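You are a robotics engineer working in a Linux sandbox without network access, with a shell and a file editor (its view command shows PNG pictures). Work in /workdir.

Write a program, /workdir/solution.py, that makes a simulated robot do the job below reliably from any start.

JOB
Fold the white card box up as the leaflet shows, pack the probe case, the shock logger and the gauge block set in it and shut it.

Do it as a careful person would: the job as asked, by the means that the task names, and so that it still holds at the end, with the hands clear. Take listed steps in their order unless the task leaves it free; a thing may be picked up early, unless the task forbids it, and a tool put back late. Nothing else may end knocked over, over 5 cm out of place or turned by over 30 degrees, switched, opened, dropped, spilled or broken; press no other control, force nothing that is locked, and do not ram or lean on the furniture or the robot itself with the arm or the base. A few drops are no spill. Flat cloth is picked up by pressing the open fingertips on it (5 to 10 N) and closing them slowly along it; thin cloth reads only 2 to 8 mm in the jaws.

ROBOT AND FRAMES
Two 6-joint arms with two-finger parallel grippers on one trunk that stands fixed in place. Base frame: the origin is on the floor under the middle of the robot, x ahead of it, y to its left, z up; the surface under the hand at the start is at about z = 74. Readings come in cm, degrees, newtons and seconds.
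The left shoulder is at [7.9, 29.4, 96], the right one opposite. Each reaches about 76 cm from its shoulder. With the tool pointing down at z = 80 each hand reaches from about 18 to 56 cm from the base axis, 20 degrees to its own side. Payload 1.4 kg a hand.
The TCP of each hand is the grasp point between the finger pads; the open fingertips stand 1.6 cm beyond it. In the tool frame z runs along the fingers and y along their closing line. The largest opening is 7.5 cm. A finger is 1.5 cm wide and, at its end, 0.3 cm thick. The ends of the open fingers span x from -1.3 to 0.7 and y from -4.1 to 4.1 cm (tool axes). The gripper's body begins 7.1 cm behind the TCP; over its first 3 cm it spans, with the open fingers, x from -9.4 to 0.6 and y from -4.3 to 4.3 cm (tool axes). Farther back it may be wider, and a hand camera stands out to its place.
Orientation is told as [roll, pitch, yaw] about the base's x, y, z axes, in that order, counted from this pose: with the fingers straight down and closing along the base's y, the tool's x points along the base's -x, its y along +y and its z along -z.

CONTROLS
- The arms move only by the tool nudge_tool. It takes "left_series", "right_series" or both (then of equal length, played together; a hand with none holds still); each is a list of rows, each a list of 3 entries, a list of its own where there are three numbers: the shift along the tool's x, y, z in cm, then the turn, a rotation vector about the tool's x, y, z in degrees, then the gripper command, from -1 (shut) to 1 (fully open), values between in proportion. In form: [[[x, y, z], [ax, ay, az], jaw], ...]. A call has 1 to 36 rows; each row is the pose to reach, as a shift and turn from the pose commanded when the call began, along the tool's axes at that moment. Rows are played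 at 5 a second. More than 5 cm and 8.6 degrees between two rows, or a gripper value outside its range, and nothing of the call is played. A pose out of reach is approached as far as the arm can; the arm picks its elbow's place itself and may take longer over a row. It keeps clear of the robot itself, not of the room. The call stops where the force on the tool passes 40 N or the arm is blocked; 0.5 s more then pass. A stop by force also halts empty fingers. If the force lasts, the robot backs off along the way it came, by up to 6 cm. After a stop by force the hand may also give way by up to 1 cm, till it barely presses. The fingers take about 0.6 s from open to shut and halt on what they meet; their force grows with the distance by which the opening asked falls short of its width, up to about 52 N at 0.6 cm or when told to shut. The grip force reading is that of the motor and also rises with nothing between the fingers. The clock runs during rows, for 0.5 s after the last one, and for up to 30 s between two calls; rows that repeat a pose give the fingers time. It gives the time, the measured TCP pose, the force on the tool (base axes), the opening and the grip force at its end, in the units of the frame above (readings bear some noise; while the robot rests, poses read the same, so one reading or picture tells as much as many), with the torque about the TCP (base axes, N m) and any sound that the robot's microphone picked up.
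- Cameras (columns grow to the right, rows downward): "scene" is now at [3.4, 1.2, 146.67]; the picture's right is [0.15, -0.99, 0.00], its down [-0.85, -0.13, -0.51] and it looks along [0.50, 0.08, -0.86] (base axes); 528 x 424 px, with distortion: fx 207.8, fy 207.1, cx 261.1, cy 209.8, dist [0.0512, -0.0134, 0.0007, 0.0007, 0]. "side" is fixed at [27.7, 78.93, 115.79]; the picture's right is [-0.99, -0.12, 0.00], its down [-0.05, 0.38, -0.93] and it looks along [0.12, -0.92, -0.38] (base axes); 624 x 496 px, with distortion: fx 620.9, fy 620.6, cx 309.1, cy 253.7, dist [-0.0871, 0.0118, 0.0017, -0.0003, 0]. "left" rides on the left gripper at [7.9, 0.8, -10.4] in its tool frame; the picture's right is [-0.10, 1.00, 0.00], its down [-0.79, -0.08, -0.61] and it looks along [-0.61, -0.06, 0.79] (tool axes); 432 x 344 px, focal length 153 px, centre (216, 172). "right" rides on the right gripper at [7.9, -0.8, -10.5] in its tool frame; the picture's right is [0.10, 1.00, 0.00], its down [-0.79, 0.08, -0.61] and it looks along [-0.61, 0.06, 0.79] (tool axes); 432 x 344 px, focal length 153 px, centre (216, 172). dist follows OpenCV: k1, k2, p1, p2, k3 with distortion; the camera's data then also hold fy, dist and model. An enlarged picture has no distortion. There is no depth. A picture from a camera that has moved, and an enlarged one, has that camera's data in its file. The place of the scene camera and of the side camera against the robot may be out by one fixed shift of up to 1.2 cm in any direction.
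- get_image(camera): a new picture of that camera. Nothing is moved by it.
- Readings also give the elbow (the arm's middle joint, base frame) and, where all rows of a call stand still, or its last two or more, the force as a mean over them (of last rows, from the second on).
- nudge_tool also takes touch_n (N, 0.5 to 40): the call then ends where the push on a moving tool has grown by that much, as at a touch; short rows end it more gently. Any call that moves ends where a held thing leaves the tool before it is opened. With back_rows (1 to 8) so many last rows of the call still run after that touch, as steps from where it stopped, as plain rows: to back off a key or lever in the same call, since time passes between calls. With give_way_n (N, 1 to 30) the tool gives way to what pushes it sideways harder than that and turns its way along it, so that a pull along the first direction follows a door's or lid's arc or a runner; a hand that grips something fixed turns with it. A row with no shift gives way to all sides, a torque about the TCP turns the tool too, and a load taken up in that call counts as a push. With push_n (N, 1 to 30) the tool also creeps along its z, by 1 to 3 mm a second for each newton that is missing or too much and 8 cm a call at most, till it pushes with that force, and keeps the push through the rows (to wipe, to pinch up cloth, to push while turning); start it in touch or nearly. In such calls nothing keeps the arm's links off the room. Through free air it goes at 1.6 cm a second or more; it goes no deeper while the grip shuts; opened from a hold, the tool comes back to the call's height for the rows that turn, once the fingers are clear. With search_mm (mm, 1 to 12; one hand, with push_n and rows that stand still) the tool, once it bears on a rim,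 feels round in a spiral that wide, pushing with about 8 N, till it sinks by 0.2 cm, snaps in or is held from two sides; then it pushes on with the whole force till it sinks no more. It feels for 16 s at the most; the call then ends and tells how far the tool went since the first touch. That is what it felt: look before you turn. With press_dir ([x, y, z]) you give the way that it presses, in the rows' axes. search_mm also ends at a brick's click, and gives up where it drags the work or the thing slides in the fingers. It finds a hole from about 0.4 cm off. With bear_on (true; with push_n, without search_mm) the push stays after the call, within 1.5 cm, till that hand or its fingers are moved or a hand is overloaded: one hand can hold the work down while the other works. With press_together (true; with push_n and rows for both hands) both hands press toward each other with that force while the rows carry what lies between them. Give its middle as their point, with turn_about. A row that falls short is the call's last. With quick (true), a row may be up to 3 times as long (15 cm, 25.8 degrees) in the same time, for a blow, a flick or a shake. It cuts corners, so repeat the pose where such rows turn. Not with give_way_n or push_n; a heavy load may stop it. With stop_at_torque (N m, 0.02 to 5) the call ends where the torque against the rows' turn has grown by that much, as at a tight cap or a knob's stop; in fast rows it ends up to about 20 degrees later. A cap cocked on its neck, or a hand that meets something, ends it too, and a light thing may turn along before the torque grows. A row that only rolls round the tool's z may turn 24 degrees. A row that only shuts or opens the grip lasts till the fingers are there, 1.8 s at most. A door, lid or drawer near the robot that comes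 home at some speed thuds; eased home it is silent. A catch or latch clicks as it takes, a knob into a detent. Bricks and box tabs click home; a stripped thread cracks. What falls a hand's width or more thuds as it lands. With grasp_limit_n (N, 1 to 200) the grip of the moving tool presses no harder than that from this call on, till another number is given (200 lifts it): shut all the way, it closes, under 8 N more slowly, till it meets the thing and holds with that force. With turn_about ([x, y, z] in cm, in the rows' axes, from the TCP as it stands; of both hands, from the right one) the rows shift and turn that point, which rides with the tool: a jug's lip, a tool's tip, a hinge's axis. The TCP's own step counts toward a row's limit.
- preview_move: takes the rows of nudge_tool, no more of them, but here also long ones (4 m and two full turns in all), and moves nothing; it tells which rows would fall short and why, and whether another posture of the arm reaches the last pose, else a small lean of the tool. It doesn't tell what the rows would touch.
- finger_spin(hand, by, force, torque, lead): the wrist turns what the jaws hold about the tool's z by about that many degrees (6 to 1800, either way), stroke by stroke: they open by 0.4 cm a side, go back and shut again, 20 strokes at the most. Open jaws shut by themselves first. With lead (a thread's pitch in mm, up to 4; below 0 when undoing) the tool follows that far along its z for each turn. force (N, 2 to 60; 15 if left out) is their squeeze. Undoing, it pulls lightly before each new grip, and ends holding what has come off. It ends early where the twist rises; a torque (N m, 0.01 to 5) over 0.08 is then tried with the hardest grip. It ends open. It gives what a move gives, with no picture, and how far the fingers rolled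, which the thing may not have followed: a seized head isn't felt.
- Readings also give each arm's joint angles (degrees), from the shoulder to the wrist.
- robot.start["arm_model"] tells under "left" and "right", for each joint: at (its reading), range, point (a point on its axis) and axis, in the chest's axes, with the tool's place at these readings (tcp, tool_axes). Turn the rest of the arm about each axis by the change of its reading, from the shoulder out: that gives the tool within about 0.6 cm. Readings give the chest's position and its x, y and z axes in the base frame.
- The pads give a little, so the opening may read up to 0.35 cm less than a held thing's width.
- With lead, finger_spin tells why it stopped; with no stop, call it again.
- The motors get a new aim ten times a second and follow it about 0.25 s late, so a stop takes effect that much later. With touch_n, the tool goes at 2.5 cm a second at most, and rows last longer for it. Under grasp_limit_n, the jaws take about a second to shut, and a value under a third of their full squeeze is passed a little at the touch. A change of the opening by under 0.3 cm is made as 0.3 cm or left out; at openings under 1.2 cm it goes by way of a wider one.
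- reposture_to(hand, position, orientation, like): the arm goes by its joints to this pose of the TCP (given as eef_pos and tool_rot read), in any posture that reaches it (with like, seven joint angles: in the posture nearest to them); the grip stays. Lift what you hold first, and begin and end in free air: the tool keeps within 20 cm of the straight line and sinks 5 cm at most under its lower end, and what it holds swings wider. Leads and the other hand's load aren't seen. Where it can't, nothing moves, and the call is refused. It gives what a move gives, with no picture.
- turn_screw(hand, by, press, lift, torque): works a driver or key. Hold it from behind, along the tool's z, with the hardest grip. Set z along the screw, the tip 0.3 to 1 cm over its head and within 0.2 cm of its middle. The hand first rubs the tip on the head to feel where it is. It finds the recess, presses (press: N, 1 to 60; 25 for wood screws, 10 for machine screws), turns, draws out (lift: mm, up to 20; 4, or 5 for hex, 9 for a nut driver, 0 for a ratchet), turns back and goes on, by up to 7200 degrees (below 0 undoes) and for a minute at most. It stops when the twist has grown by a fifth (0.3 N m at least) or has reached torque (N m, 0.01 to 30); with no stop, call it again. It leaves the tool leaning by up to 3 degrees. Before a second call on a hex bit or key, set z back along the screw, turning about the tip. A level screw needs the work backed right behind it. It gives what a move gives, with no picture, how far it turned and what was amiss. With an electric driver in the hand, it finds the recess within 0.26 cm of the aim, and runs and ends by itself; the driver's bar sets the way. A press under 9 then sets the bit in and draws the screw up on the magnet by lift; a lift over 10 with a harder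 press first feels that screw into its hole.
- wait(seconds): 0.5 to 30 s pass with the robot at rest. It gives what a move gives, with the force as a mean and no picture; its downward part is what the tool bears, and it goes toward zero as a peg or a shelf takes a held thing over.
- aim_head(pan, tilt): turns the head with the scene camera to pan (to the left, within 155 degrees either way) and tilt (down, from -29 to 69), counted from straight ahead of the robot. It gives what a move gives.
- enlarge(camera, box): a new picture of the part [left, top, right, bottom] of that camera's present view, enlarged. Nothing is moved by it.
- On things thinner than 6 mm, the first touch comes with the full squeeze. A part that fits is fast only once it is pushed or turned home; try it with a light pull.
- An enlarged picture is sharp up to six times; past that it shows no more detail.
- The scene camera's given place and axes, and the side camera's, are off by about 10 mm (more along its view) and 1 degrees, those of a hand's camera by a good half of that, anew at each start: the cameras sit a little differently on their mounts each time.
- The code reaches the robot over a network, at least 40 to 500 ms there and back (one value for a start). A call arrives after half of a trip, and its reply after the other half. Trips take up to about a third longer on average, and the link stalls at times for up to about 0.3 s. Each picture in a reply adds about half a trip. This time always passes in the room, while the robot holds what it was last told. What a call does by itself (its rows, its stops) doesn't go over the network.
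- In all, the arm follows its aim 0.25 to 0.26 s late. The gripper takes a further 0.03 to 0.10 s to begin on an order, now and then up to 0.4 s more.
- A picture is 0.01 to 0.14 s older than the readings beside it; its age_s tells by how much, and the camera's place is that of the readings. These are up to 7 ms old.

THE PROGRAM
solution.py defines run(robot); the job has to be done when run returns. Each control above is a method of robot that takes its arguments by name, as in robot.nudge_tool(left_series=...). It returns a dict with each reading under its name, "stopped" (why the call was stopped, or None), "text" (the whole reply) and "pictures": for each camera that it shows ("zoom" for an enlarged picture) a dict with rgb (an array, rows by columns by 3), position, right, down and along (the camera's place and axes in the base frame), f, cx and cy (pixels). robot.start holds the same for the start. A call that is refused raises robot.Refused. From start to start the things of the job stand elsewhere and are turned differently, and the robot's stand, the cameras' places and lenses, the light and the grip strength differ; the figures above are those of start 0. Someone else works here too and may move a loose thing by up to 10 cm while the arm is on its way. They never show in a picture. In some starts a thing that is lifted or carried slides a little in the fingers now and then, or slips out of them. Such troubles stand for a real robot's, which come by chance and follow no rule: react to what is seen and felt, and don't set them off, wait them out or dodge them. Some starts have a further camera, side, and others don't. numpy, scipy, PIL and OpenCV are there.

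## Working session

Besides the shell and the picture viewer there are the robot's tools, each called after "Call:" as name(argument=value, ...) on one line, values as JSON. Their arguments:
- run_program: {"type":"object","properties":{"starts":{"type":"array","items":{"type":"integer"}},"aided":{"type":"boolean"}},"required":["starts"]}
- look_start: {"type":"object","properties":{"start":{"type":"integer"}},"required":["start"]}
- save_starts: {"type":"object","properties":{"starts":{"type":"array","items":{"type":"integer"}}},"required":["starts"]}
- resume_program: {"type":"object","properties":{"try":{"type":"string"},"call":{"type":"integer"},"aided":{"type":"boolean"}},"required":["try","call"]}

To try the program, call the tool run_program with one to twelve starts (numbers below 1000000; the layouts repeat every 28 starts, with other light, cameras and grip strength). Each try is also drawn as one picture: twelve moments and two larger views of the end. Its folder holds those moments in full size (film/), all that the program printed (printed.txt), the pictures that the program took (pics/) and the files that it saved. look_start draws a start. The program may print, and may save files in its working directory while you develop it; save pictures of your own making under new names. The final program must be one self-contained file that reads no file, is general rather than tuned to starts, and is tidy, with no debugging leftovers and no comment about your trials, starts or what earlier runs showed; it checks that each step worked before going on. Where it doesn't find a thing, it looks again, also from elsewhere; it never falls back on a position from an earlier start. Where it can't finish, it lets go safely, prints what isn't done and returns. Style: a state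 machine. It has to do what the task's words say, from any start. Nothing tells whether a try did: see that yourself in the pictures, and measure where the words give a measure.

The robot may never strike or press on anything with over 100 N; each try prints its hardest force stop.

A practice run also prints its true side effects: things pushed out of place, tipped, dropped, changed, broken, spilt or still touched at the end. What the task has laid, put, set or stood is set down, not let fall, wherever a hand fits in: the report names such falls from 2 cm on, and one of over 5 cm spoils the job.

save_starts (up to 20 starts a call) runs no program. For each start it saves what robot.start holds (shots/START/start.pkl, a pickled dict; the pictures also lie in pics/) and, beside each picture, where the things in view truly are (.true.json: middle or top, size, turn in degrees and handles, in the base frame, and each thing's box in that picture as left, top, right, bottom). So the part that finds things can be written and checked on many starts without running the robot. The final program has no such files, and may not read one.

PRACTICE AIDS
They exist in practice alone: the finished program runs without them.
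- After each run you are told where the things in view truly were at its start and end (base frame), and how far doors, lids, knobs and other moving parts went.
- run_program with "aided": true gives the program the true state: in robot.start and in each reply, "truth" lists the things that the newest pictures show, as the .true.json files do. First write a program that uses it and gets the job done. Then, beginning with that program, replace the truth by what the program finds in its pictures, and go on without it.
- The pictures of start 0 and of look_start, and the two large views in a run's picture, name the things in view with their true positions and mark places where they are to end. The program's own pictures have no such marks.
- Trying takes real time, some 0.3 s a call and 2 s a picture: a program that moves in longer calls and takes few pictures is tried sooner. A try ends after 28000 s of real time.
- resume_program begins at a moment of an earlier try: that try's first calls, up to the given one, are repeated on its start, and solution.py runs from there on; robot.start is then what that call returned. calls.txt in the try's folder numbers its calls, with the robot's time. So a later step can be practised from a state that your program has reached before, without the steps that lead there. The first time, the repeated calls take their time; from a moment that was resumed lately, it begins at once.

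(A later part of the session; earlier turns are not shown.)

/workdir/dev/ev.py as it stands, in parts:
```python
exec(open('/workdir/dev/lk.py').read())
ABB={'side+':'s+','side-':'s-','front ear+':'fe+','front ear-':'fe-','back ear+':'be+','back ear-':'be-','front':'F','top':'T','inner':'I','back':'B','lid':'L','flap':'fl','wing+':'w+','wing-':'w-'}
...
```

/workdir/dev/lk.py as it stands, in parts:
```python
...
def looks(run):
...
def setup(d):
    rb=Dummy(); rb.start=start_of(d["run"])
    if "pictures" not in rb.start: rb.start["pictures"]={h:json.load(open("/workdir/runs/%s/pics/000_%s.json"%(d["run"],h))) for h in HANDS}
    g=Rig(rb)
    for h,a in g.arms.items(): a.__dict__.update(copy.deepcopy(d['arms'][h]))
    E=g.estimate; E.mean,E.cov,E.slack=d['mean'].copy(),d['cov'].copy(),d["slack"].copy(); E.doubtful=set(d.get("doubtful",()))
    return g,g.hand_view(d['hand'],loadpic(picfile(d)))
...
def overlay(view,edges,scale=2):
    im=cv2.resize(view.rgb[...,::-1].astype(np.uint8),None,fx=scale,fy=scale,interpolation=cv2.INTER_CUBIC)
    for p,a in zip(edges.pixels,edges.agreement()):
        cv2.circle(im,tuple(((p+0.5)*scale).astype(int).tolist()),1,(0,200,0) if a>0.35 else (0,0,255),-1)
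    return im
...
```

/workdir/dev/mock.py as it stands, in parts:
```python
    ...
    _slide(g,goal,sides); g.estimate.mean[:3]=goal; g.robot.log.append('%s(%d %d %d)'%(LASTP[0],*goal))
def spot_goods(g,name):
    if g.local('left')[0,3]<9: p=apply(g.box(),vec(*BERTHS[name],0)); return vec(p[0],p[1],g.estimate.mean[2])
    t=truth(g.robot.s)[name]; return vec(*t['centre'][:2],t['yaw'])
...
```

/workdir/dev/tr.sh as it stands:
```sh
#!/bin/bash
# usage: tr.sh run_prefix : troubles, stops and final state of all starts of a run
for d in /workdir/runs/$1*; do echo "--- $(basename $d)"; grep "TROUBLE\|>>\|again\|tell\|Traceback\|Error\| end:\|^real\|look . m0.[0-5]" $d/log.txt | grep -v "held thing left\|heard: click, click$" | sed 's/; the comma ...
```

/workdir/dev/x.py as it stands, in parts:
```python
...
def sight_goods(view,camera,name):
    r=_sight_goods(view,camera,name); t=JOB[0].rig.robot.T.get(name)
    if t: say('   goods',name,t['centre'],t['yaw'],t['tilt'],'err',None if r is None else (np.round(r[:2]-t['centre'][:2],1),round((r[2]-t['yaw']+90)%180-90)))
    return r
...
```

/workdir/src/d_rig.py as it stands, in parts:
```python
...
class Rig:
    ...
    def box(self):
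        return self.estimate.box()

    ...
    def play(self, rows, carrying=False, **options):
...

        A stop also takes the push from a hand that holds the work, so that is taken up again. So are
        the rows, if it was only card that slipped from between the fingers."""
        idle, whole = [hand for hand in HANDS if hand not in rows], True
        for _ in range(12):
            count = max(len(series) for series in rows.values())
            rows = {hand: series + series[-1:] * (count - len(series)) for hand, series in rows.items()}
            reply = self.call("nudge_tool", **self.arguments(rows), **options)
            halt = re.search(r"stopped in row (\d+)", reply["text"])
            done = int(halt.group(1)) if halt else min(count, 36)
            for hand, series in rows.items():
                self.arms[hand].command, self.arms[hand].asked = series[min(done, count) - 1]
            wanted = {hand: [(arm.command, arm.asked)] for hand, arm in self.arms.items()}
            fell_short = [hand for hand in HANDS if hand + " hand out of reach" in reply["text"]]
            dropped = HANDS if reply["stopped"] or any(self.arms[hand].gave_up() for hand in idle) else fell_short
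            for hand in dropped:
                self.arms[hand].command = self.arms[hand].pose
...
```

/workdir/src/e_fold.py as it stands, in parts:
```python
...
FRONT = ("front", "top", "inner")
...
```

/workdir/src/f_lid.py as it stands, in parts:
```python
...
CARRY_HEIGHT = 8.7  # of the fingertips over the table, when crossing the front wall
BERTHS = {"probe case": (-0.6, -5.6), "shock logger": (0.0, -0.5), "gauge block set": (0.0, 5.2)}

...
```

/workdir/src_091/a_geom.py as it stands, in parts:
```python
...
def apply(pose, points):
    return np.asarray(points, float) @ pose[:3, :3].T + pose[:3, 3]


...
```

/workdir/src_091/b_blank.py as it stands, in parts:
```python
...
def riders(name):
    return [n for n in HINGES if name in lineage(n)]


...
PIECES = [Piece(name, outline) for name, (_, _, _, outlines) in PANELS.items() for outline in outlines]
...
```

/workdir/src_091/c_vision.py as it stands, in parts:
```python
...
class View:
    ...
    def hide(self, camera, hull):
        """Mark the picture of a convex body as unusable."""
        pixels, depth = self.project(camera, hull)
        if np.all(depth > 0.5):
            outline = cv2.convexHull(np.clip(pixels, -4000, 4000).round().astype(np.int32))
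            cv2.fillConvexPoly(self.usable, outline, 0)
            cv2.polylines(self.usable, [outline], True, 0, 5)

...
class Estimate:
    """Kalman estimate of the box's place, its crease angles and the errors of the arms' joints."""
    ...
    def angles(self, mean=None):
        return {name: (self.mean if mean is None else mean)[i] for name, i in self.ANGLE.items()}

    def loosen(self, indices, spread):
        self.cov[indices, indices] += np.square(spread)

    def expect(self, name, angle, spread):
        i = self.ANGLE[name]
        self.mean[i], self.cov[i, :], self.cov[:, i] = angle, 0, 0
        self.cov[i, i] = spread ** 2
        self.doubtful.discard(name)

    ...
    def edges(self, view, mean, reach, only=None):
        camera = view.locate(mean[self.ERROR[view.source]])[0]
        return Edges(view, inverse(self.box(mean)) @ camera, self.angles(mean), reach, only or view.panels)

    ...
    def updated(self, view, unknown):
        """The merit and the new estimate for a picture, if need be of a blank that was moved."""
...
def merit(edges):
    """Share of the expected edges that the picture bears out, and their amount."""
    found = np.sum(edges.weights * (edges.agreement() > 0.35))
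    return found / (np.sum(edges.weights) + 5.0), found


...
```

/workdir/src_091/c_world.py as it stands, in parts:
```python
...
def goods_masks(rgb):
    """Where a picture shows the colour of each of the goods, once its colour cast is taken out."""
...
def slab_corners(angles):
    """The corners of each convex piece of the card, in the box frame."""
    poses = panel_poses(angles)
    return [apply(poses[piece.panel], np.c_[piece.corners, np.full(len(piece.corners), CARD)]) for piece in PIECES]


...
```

```bash
cd /workdir; export OMP_NUM_THREADS=1 OPENBLAS_NUM_THREADS=1; cat > /tmp/gp.py <<'E'
exec(open('/workdir/dev/lk.py').read())
ims=[]
for run,lo,hi in (('092_start52',454,472),('092_start36',540,566)):
    for d in looks(run):
        if lo<=d['n']<=hi and 'spot_goods' in d['by'] and len(ims)<6:
            g,v=setup(d)
            for piece, corners in zip(PIECES, slab_corners(g.estimate.angles())):
                if piece.panel in FRONT: v.hide(v.camera, apply(g.box(), corners))
            r=sight_goods(v,v.camera,'probe case')
            im=v.rgb[...,::-1].astype(np.uint8).copy(); m=goods_masks(v.rgb)['probe case']; im[m]=(im[m]*0.5+np.array([0,127,0])).astype(np.uint8); im[v.usable==0]=(im[v.usable==0]*0.6+np.array([0,0,60])).astype(np.uint8)
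            im=cv2.resize(im,None,fx=1.5,fy=1.5); cv2.putText(im,'%s %d %s'%(run,d['n'],None if r is None else r.round(1)),(5,20),0,0.6,(0,0,255),2); ims.append(im)
while len(ims)<6: ims.append(ims[0]*0)
cv2.imwrite('/tmp/m.png',np.vstack([np.hstack(ims[i:i+3]) for i in (0,3)]))
E
python3 /tmp/gp.py
```

```text
(no output)
```

View /tmp/m.png

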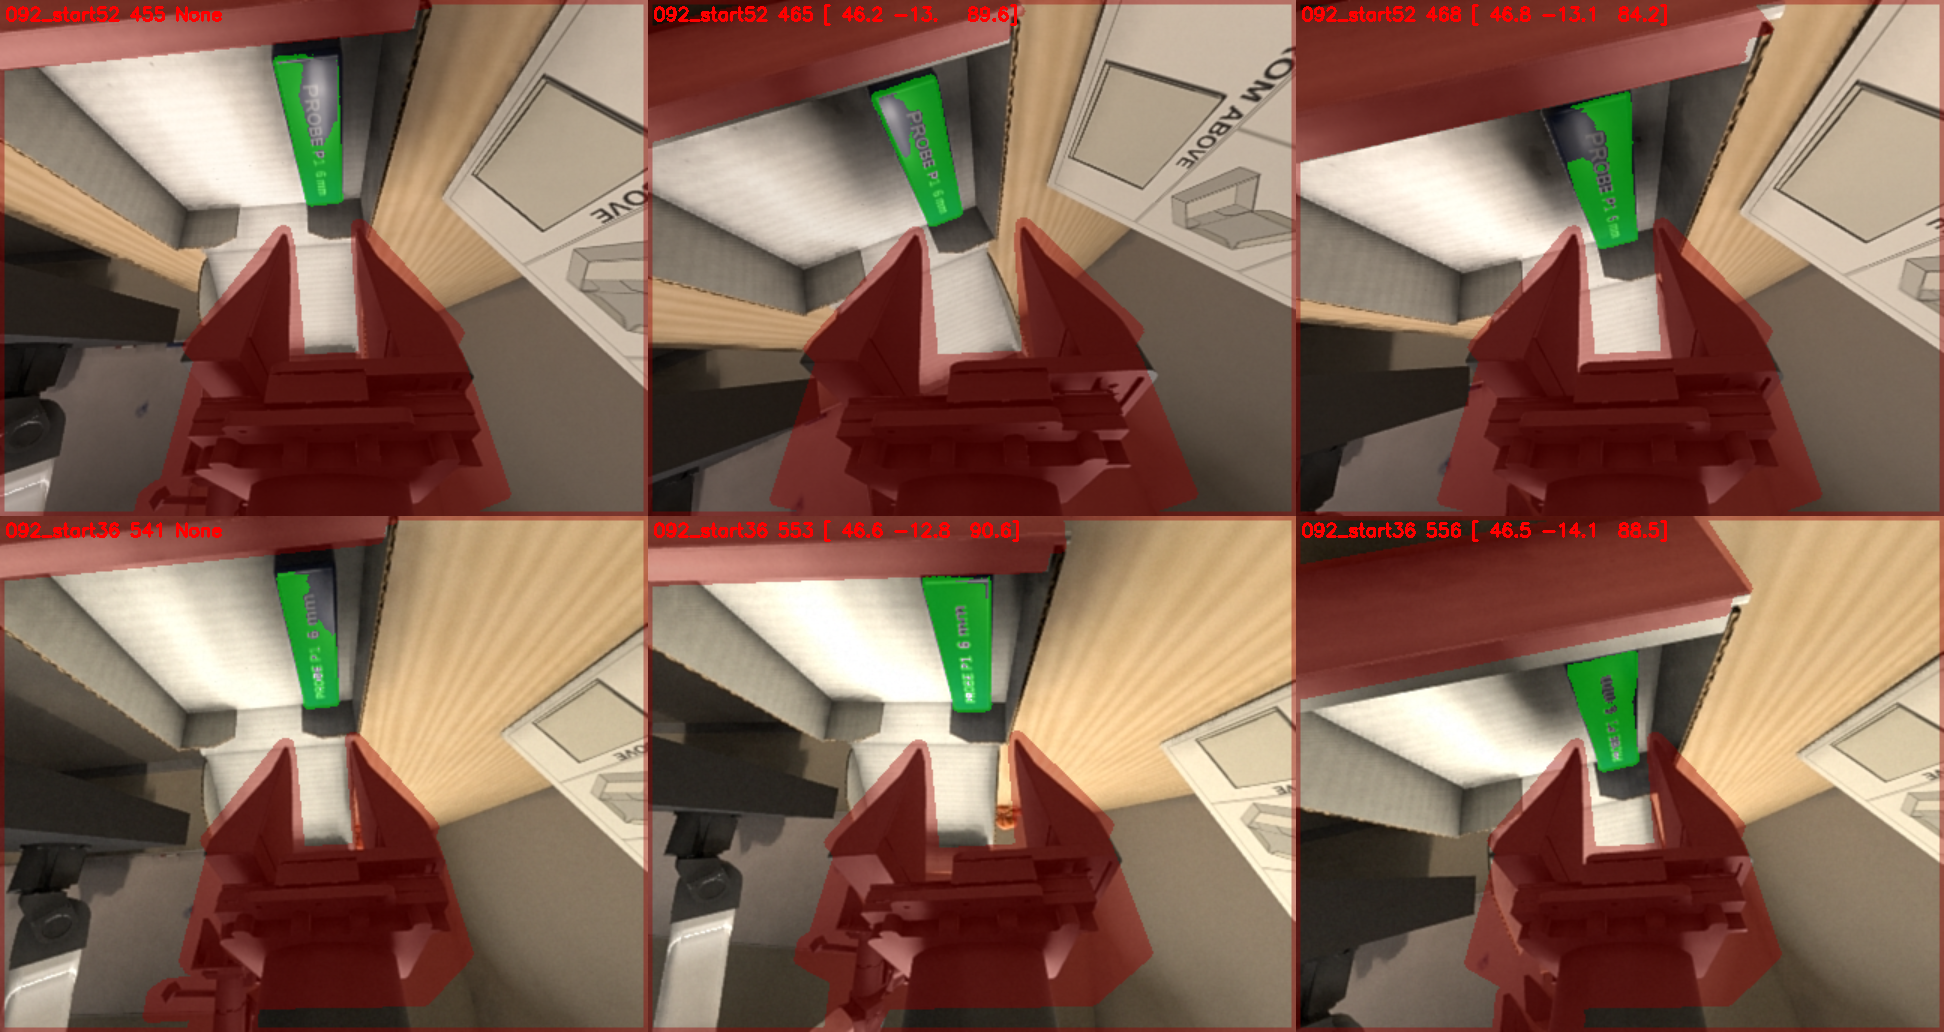

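```bash
cd /workdir; for d in runs/092*; do echo -n "$(basename $d): "; awk '/checkpoint start_inner_wall/{on=1} /checkpoint raise_front_wall/{on=0} on' $d/log.txt | grep -o " T=[-0-9?()]*\|stopped[^:]*: [a-z ]*" | uniq | sed 's/stopped in row//; s/the held thing left the tool/slip/' | tr '\n' ' '; echo; awk '/checkpoint raise_front_wall/{on=1} /checkpoint fold_back_ears/{on=0} on' $d/log.txt | grep -B1 "lifted\|told\|squeezed\|rocked\|click\|TROUBLE" | grep -v "^--\|lag\|tell" | sed -E 's/ r \[.*F\[[^]]*\]//; s/ be[+-]=[-0-9?()]+//g; s/ l \[[^]]*\] / /' | cut -c1-150; done; dev/tr.sh 092 130 | grep -v "tell\|pack\|shut\|look"
```

```text
092_start34:  T=3  T=4(1)  T=4  T=6  T=8  T=15  T=22 
519 #224 look l m0.90 box 37.9 -17.5 y87 t0 (+0.8 +0.6 +0)| T=22 s+=88 fe+=93(97) s-=90 fe-=91
533 #233 lifted: [5.1 2.1 5.4] w0.0 g42 F[1 0 4]  F=91(0) T=81(24) I=9(0) s+=88 fe+=93(97) s-=90 fe-=92
   told box 37.9 -17.5 y87 t0 (+0.8 +0.2 +0)| F=50 T=44 I=1(5) s+=88 fe+=93(96) s-=90 fe-=92
589 #269 roll 160: [6.3 1.7 2. ] w2.0 g41 F[ 2 -2  3]  F=89(51) T=94(42) I=67(5) s+=91 fe+=90(96) s-=90 fe-=90
594 #271 squeezed: [7.4 1.8 1.9] w0.8 g60 F[ 1 -1  0]  F=90(51) T=70(42) I=110(5) s+=89 fe+=90(96) s-=90 fe-=90
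613 #280 drawn: [8.1 1.9 0.3] w1.9 g3 F[-6  0  9]  F=90(51) T=80(42) I=100(5) s+=89 fe+=90(96) s-=90 fe-=90
   >> #281 heard: click, click
092_start36:  T=5  T=7  T=14  T=22 
577 #256 look l m0.89 box 39.3 -18.0 y90 t0 (-0.2 +0.9 +0)| T=22(25) I=3(0) s+=89 fe+=96(101) s-=90(87) fe-=94(101)
588 #265 lifted: [5.3 3.  5.6] w0.0 g46 F[2 1 5]  F=91(0) T=73(25) I=12(0) s+=89 fe+=96(101) s-=90 fe-=94(101)
   told box 39.3 -18.0 y90 t0 (+0.0 +0.5 +0)| F=50 T=39 I=4 s+=89 fe+=96(101) s-=90 fe-=94(100)
630 #298 roll 160: [6.  2.6 2.2] w2.3 g4 F[3 1 3]  F=90(50) T=98(42) I=56(5) s+=90 fe+=92(101) s-=90(87) fe-=92(100)
634 #300 squeezed: [6.2 2.6 2.4] w1.9 g45 F[ 2 -1  2]  F=89(50) T=96(42) I=64(5) s+=90 fe+=90(101) s-=90(87) fe-=90(100)
641 #302 rocked hard: [7.3 2.6 2. ] w0.9 g40 F[5 3 1]  F=90(50) T=73(42) I=107(5) s+=89 fe+=90(101) s-=90 fe-=90(100)
644 #304 loose: [7.8 2.5 1.7] w1.9 g2 F[-5 -1  0]  F=90(50) T=79(42) I=102(5) s+=89 fe+=90(101) s-=90 fe-=90(100)
   >> #305 heard: click, click
092_start39:  T=3(0)  T=3  T=5  T=7  T=15  T=22 
614 #282 lifted: [5.4 3.4 5.8] w0.0 g40 F[6 2 9]  F=91(0) T=67(23) I=14(0) s+=88 fe+=106(98) s-=85 fe-=99(105)
   told box 38.8 -21.1 y84 t0 (-0.3 +0.0 +0)| F=50 T=36(41) I=1 s+=88 fe+=95 s-=84 fe-=92(105)
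663 #319 roll 160: [5.6 2.7 2.3] w2.3 g4 F[4 2 2]  F=90(49) T=98(41) I=58(4) s+=91 fe+=91(97) s-=91(86) fe-=92(105)
667 #321 squeezed: [5.8 2.7 2.5] w1.9 g51 F[ 3 -1  2]  F=89(49) T=90(41) I=73(4) s+=90 fe+=90(97) s-=89(86) fe-=90(105)
674 #323 rocked hard: [7.  2.7 2. ] w0.8 g60 F[7 4 0]  F=90(49) T=76(41) I=104(4) s+=89 fe+=90(97) s-=89 fe-=90(105)
677 #325 loose: [7.5 2.5 1.7] w1.9 g1 F[-5 -2  0]  F=90(49) T=80(41) I=101(4) s+=89 fe+=90(97) s-=89 fe-=90(105)
   >> #326 heard: click, click
092_start52:  T=5  T=7  9 (right hand): slip  T=15  T=23(26) 
472 #213 lifted: [3.7 3.8 5.4] w0.0 g36 F[2 1 5]  F=91(0) T=85(27) I=12(0) s+=89 fe+=94(99) s-=89 fe-=91(97)
   told box 41.5 -12.6 y91 t0 (-1.3 -0.8 -1)| F=50(53) T=46(43) I=3 s+=88 fe+=92(98) s-=88 fe-=91(97)
525 #250 roll 160: [4.8 3.6 2.3] w2.2 g5 F[3 1 2]  F=89(53) T=97(43) I=61(5) s+=90 fe+=90(98) s-=90 fe-=90(97)
529 #252 squeezed: [4.9 3.6 2.4] w2.0 g47 F[3 0 2]  F=89(53) T=91(43) I=71(5) s+=90 fe+=90(98) s-=90 fe-=90(97)
536 #254 rocked hard: [6.1 3.6 2.1] w0.9 g41 F[5 4 1]  F=90(53) T=79(43) I=102(5) s+=89 fe+=90(98) s-=89 fe-=90(97)
   >> #255 heard: click, click
--- 092_start34
   >> #375 stopped in row 7 (right hand): the arm was blocked (hand on something outside)
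   >> #385 stopped in row 7 (right hand): the arm was blocked (hand on something outside)
   >> #394 stopped in row 7 (right hand): the arm was blocked (hand on something outside)
   >> #404 stopped in row 9 (right hand): the arm was blocked (hand on something outside)
   >> #414 stopped in row 9 (right hand): the arm was blocked
1137 #492 TROUBLE the probe case slipped from the grip: I=96(92) B=43 L=7? fl=63? w+=96? w-=99?
1288 #587 end: I=96(93) B=52? L=51 fl=52(73) w+=96 w-=99?
1288 #588 TROUBLE the lid stands open: I=96(93) B=52? L=51 fl=52(73) w+=96 w-=99?
1335 #601 TROUBLE the box is not where it was: I=96(93) B=51 L=50 fl=55(73) w+=96 w-=99?
real 3566 t 1410
--- 092_start36
   >> #105 stopped in row 9 (right hand): the arm was blocked (hand on something outside)
   >> #351 stopped in row 7 (right hand): the force on the tool passed its limit at 40 N 
   >> #423 stopped in row 9 (right hand): the arm was blocked (hand on something outside)
   >> #433 stopped in row 9 (right hand): the arm was blocked (hand on something outside)
1179 #542 TROUBLE the probe case is not in its place: B=43 L=8?(-1) fl=74? w+=96? w-=94(97)
1314 #645 end: B=88? L=93 fl=87 w+=96 w-=94
real 3340 t 1333
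--- 092_start39
   >> #31 stopped in row 9 (right hand): the arm was blocked (hand on something outside)
   >> #42 stopped in row 9 (right hand): the arm was blocked (hand on something outside)
   >> #51 stopped in row 9 (right hand): the arm was blocked (hand on something outside)
   >> #70 stopped in row 6 (right hand): the arm was blocked (hand on something outside)
   >> #411 stopped in row 1 (left hand): the force on the tool passed its limit at 40 N 
   >> #455 stopped in row 9 (right hand): the arm was blocked (hand on something outside)
   >> #465 stopped in row 9 (right hand): the arm was blocked (hand on something outside)
   >> #476 stopped in row 7 (right hand): the arm was blocked
1366 #641 end: T=88(81) B=85?(89) L=58(75) fl=102(93) fe+=90(85) w+=93 w-=94(97)
1366 #642 TROUBLE the lid stands open: T=88(81) B=85?(89) L=58(75) fl=102(93) fe+=90(85) w+=93 w-=94(97)
   >> #658 right hand out of reach, : row 9 (row 9: the arm would meet the other arm; short by 0.7 cm and 1.0 degrees)
1439 #669 end: T=88(80) B=85?(101) L=48?(80) fl=59(88) fe+=90(85) be+=89?(92) w+=93 s-=89(93) fe-=90(86) be-=89(100) w-=94?(97)
real 3837 t 1464
--- 092_start52
   >> #50 stopped in row 7 (right hand): the force on the tool passed its limit at 40 N 
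   >> #348 stopped in row 9 (right hand): the arm was blocked (hand on something outside)
1014 #456 TROUBLE the probe case is not in its place: I=96(91) B=43 L=6?(2) fl=64? w+=90? w-=90
1038 #472 TROUBLE the probe case is not in the grip: I=96(91) B=42 L=6?(3) fl=64? w+=90? w-=90
1077 #500 TROUBLE the probe case is not in its place: I=96(91) B=40 L=6?(3) fl=64? w+=90? w-=90
real 2717 t 1094
```

```bash
cd /workdir; export OMP_NUM_THREADS=1 OPENBLAS_NUM_THREADS=1; cat > /tmp/tell.py <<'E'
exec(open('/workdir/dev/lk.py').read())
import sys
shapes = ((50, 41, 4), (58,23,2),(20, 26, 3), (1, 14, 2),(50, 57, 34),(58,54,3))
ims=[]
for run in sorted(os.path.basename(f) for f in glob.glob('/workdir/runs/092*')):
    k=0
    for d in looks(run):
        if isinstance(d['unknown'],str) and d['unknown']=='extra' and 'file' in d and k<4:
            g,v=setup(d); out=[]; k+=1
            g.estimate.loosen(Estimate.ERROR['left'],Estimate.JOINT_ERROR*0.25)
            for shape in shapes:
                E=copy.deepcopy(g.estimate)
                for n,a in zip(FRONT,shape): E.expect(n,a,7)
                s,N=E.updated(v,{})
                ed=N.edges(v,N.mean,2,riders('front')); o,f=merit(ed)
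                out.append('%s %.2f/%.2f'%([int(N.angles()[n]) for n in FRONT],s,o))
                if shape is shapes[0] and run.endswith('39'): ims.append(overlay(v,N.edges(v,N.mean,2),1.2))
            print(run[-2:],'V%d'%k,[int(d['T'][n]['now']) for n in FRONT],' | '.join(out).replace(', ',' '))
cv2.imwrite('/tmp/m.png',np.hstack(ims[:3]))
E
python3 /tmp/tell.py
```

```text
34 V1 [50, 44, 1] [50 41 4] 0.69/0.40 | [58 24 3] 0.60/0.21 | [19 25 2] 0.35/0.00 | [1 14 2] 0.39/0.00 | [44 56 33] 0.61/0.35 | [49 50 0] 0.72/0.40
34 V2 [50, 44, 1] [48 43 7] 0.76/0.34 | [59 23 2] 0.74/0.29 | [32 29 5] 0.67/0.69 | [1 14 2] 0.59/0.00 | [44 52 32] 0.78/0.56 | [49 49 -1] 0.85/0.48
34 V3 [50, 44, 1] [51 42 5] 0.49/0.43 | [56 29 8] 0.49/0.36 | [20 26 3] 0.05/0.00 | [0 13 1] 0.05/0.00 | [43 45 23] 0.64/0.62 | [50 49 -1] 0.55/0.48
34 V4 [50, 44, 1] [51 41 3] 0.63/0.46 | [55 29 9] 0.63/0.50 | [20 26 3] 0.51/0.07 | [1 14 2] 0.51/0.04 | [48 50 32] 0.64/0.57 | [50 49 -1] 0.71/0.62
36 V1 [49, 39, 3] [48 43 5] 0.75/0.48 | [57 23 2] 0.63/0.33 | [20 26 3] 0.40/0.01 | [1 14 2] 0.46/0.00 | [44 55 32] 0.65/0.37 | [47 49 0] 0.82/0.58
36 V2 [49, 39, 3] [49 40 3] 0.74/0.35 | [58 23 2] 0.69/0.32 | [20 26 3] 0.56/0.00 | [0 13 1] 0.56/0.00 | [45 51 32] 0.75/0.58 | [48 47 -2] 0.81/0.47
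36 V3 [49, 39, 3] [49 41 5] 0.39/0.34 | [58 24 3] 0.35/0.25 | [19 25 2] 0.12/0.00 | [1 14 2] 0.13/0.00 | [45 49 32] 0.61/0.59 | [49 50 0] 0.45/0.36
36 V4 [49, 39, 3] [53 38 0] 0.79/0.67 | [57 26 5] 0.68/0.45 | [20 26 3] 0.50/0.03 | [1 14 2] 0.50/0.03 | [49 55 32] 0.69/0.58 | [48 49 0] 0.78/0.64
39 V1 [50, 36, 1] [48 40 4] 0.63/0.30 | [56 23 2] 0.51/0.17 | [20 26 3] 0.35/0.00 | [1 14 2] 0.40/0.00 | [44 55 33] 0.61/0.38 | [47 47 -2] 0.70/0.39
39 V2 [50, 36, 1] [48 39 2] 0.79/0.31 | [57 22 1] 0.75/0.29 | [19 25 2] 0.59/0.00 | [1 14 2] 0.58/0.00 | [45 55 32] 0.75/0.53 | [46 48 -2] 0.79/0.31
39 V3 [50, 36, 1] [50 40 3] 0.47/0.32 | [58 24 3] 0.38/0.32 | [16 26 2] 0.70/0.82 | [1 14 2] 0.14/0.00 | [49 56 32] 0.48/0.40 | [48 50 0] 0.50/0.35
39 V4 [50, 36, 1] [48 41 4] 0.52/0.31 | [56 25 4] 0.56/0.38 | [20 26 3] 0.40/0.02 | [1 14 2] 0.40/0.02 | [47 53 33] 0.59/0.56 | [53 53 3] 0.48/0.30
52 V1 [50, 46, 3] [52 42 5] 0.67/0.47 | [59 25 3] 0.54/0.25 | [20 26 3] 0.28/0.00 | [1 14 2] 0.32/0.00 | [45 56 32] 0.57/0.36 | [51 50 0] 0.70/0.49
52 V2 [50, 46, 3] [50 45 9] 0.87/0.64 | [61 24 3] 0.74/0.29 | [33 33 9] 0.66/0.38 | [0 13 1] 0.56/0.00 | [47 43 18] 0.88/0.68 | [51 50 0] 0.86/0.52
52 V3 [50, 46, 3] [52 42 5] 0.54/0.43 | [60 27 5] 0.39/0.38 | [18 25 2] 0.11/0.01 | [1 14 2] 0.11/0.00 | [45 47 22] 0.64/0.60 | [52 50 0] 0.60/0.49
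52 V4 [49, 46, 3] [52 42 5] 0.64/0.49 | [59 28 7] 0.60/0.41 | [20 26 3] 0.35/0.00 | [1 14 2] 0.35/0.00 | [49 54 32] 0.60/0.54 | [52 50 -1] 0.66/0.55
```

View /tmp/m.png

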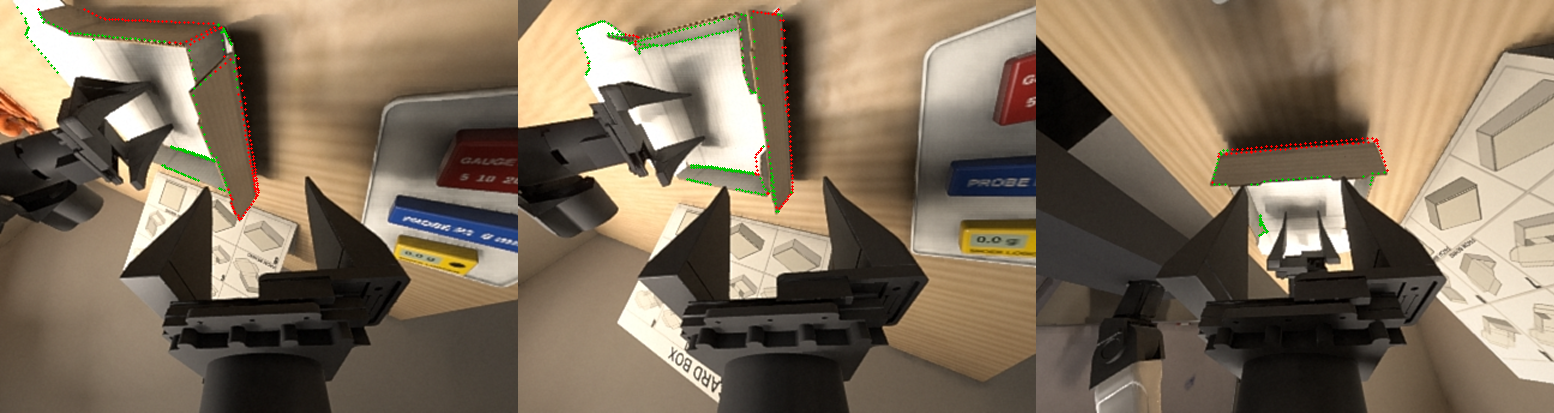

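```bash
cd /workdir && ls src dev && wc src/*
```

```text
dev:
base0.py
build.sh
ev.py
fl.py
l2.sh
last.sh
lg.sh
lib.py
lk.py
ll.sh
lp.sh
mock.py
mont.py
off.py
old_break.py
ov.py
ov2.py
plan.py
resid.py
sub.py
sv.py
tr.sh
vis.py
vtest.py
x.py
x_old.py

src:
a_geom.py
b_blank.py
c_vision.py
c_world.py
d_rig.py
e_fold.py
f_lid.py
g_place.py
h_job.py
  165   610  4982 src/a_geom.py
  150   869  6789 src/b_blank.py
  344  2078 17250 src/c_vision.py
  153   972  8286 src/c_world.py
  340  1897 16805 src/d_rig.py
  340  2175 16299 src/e_fold.py
  214  1311  9936 src/f_lid.py
  146  1021  7478 src/g_place.py
  307  1150 11845 src/h_job.py
 2159 12083 99670 total
```

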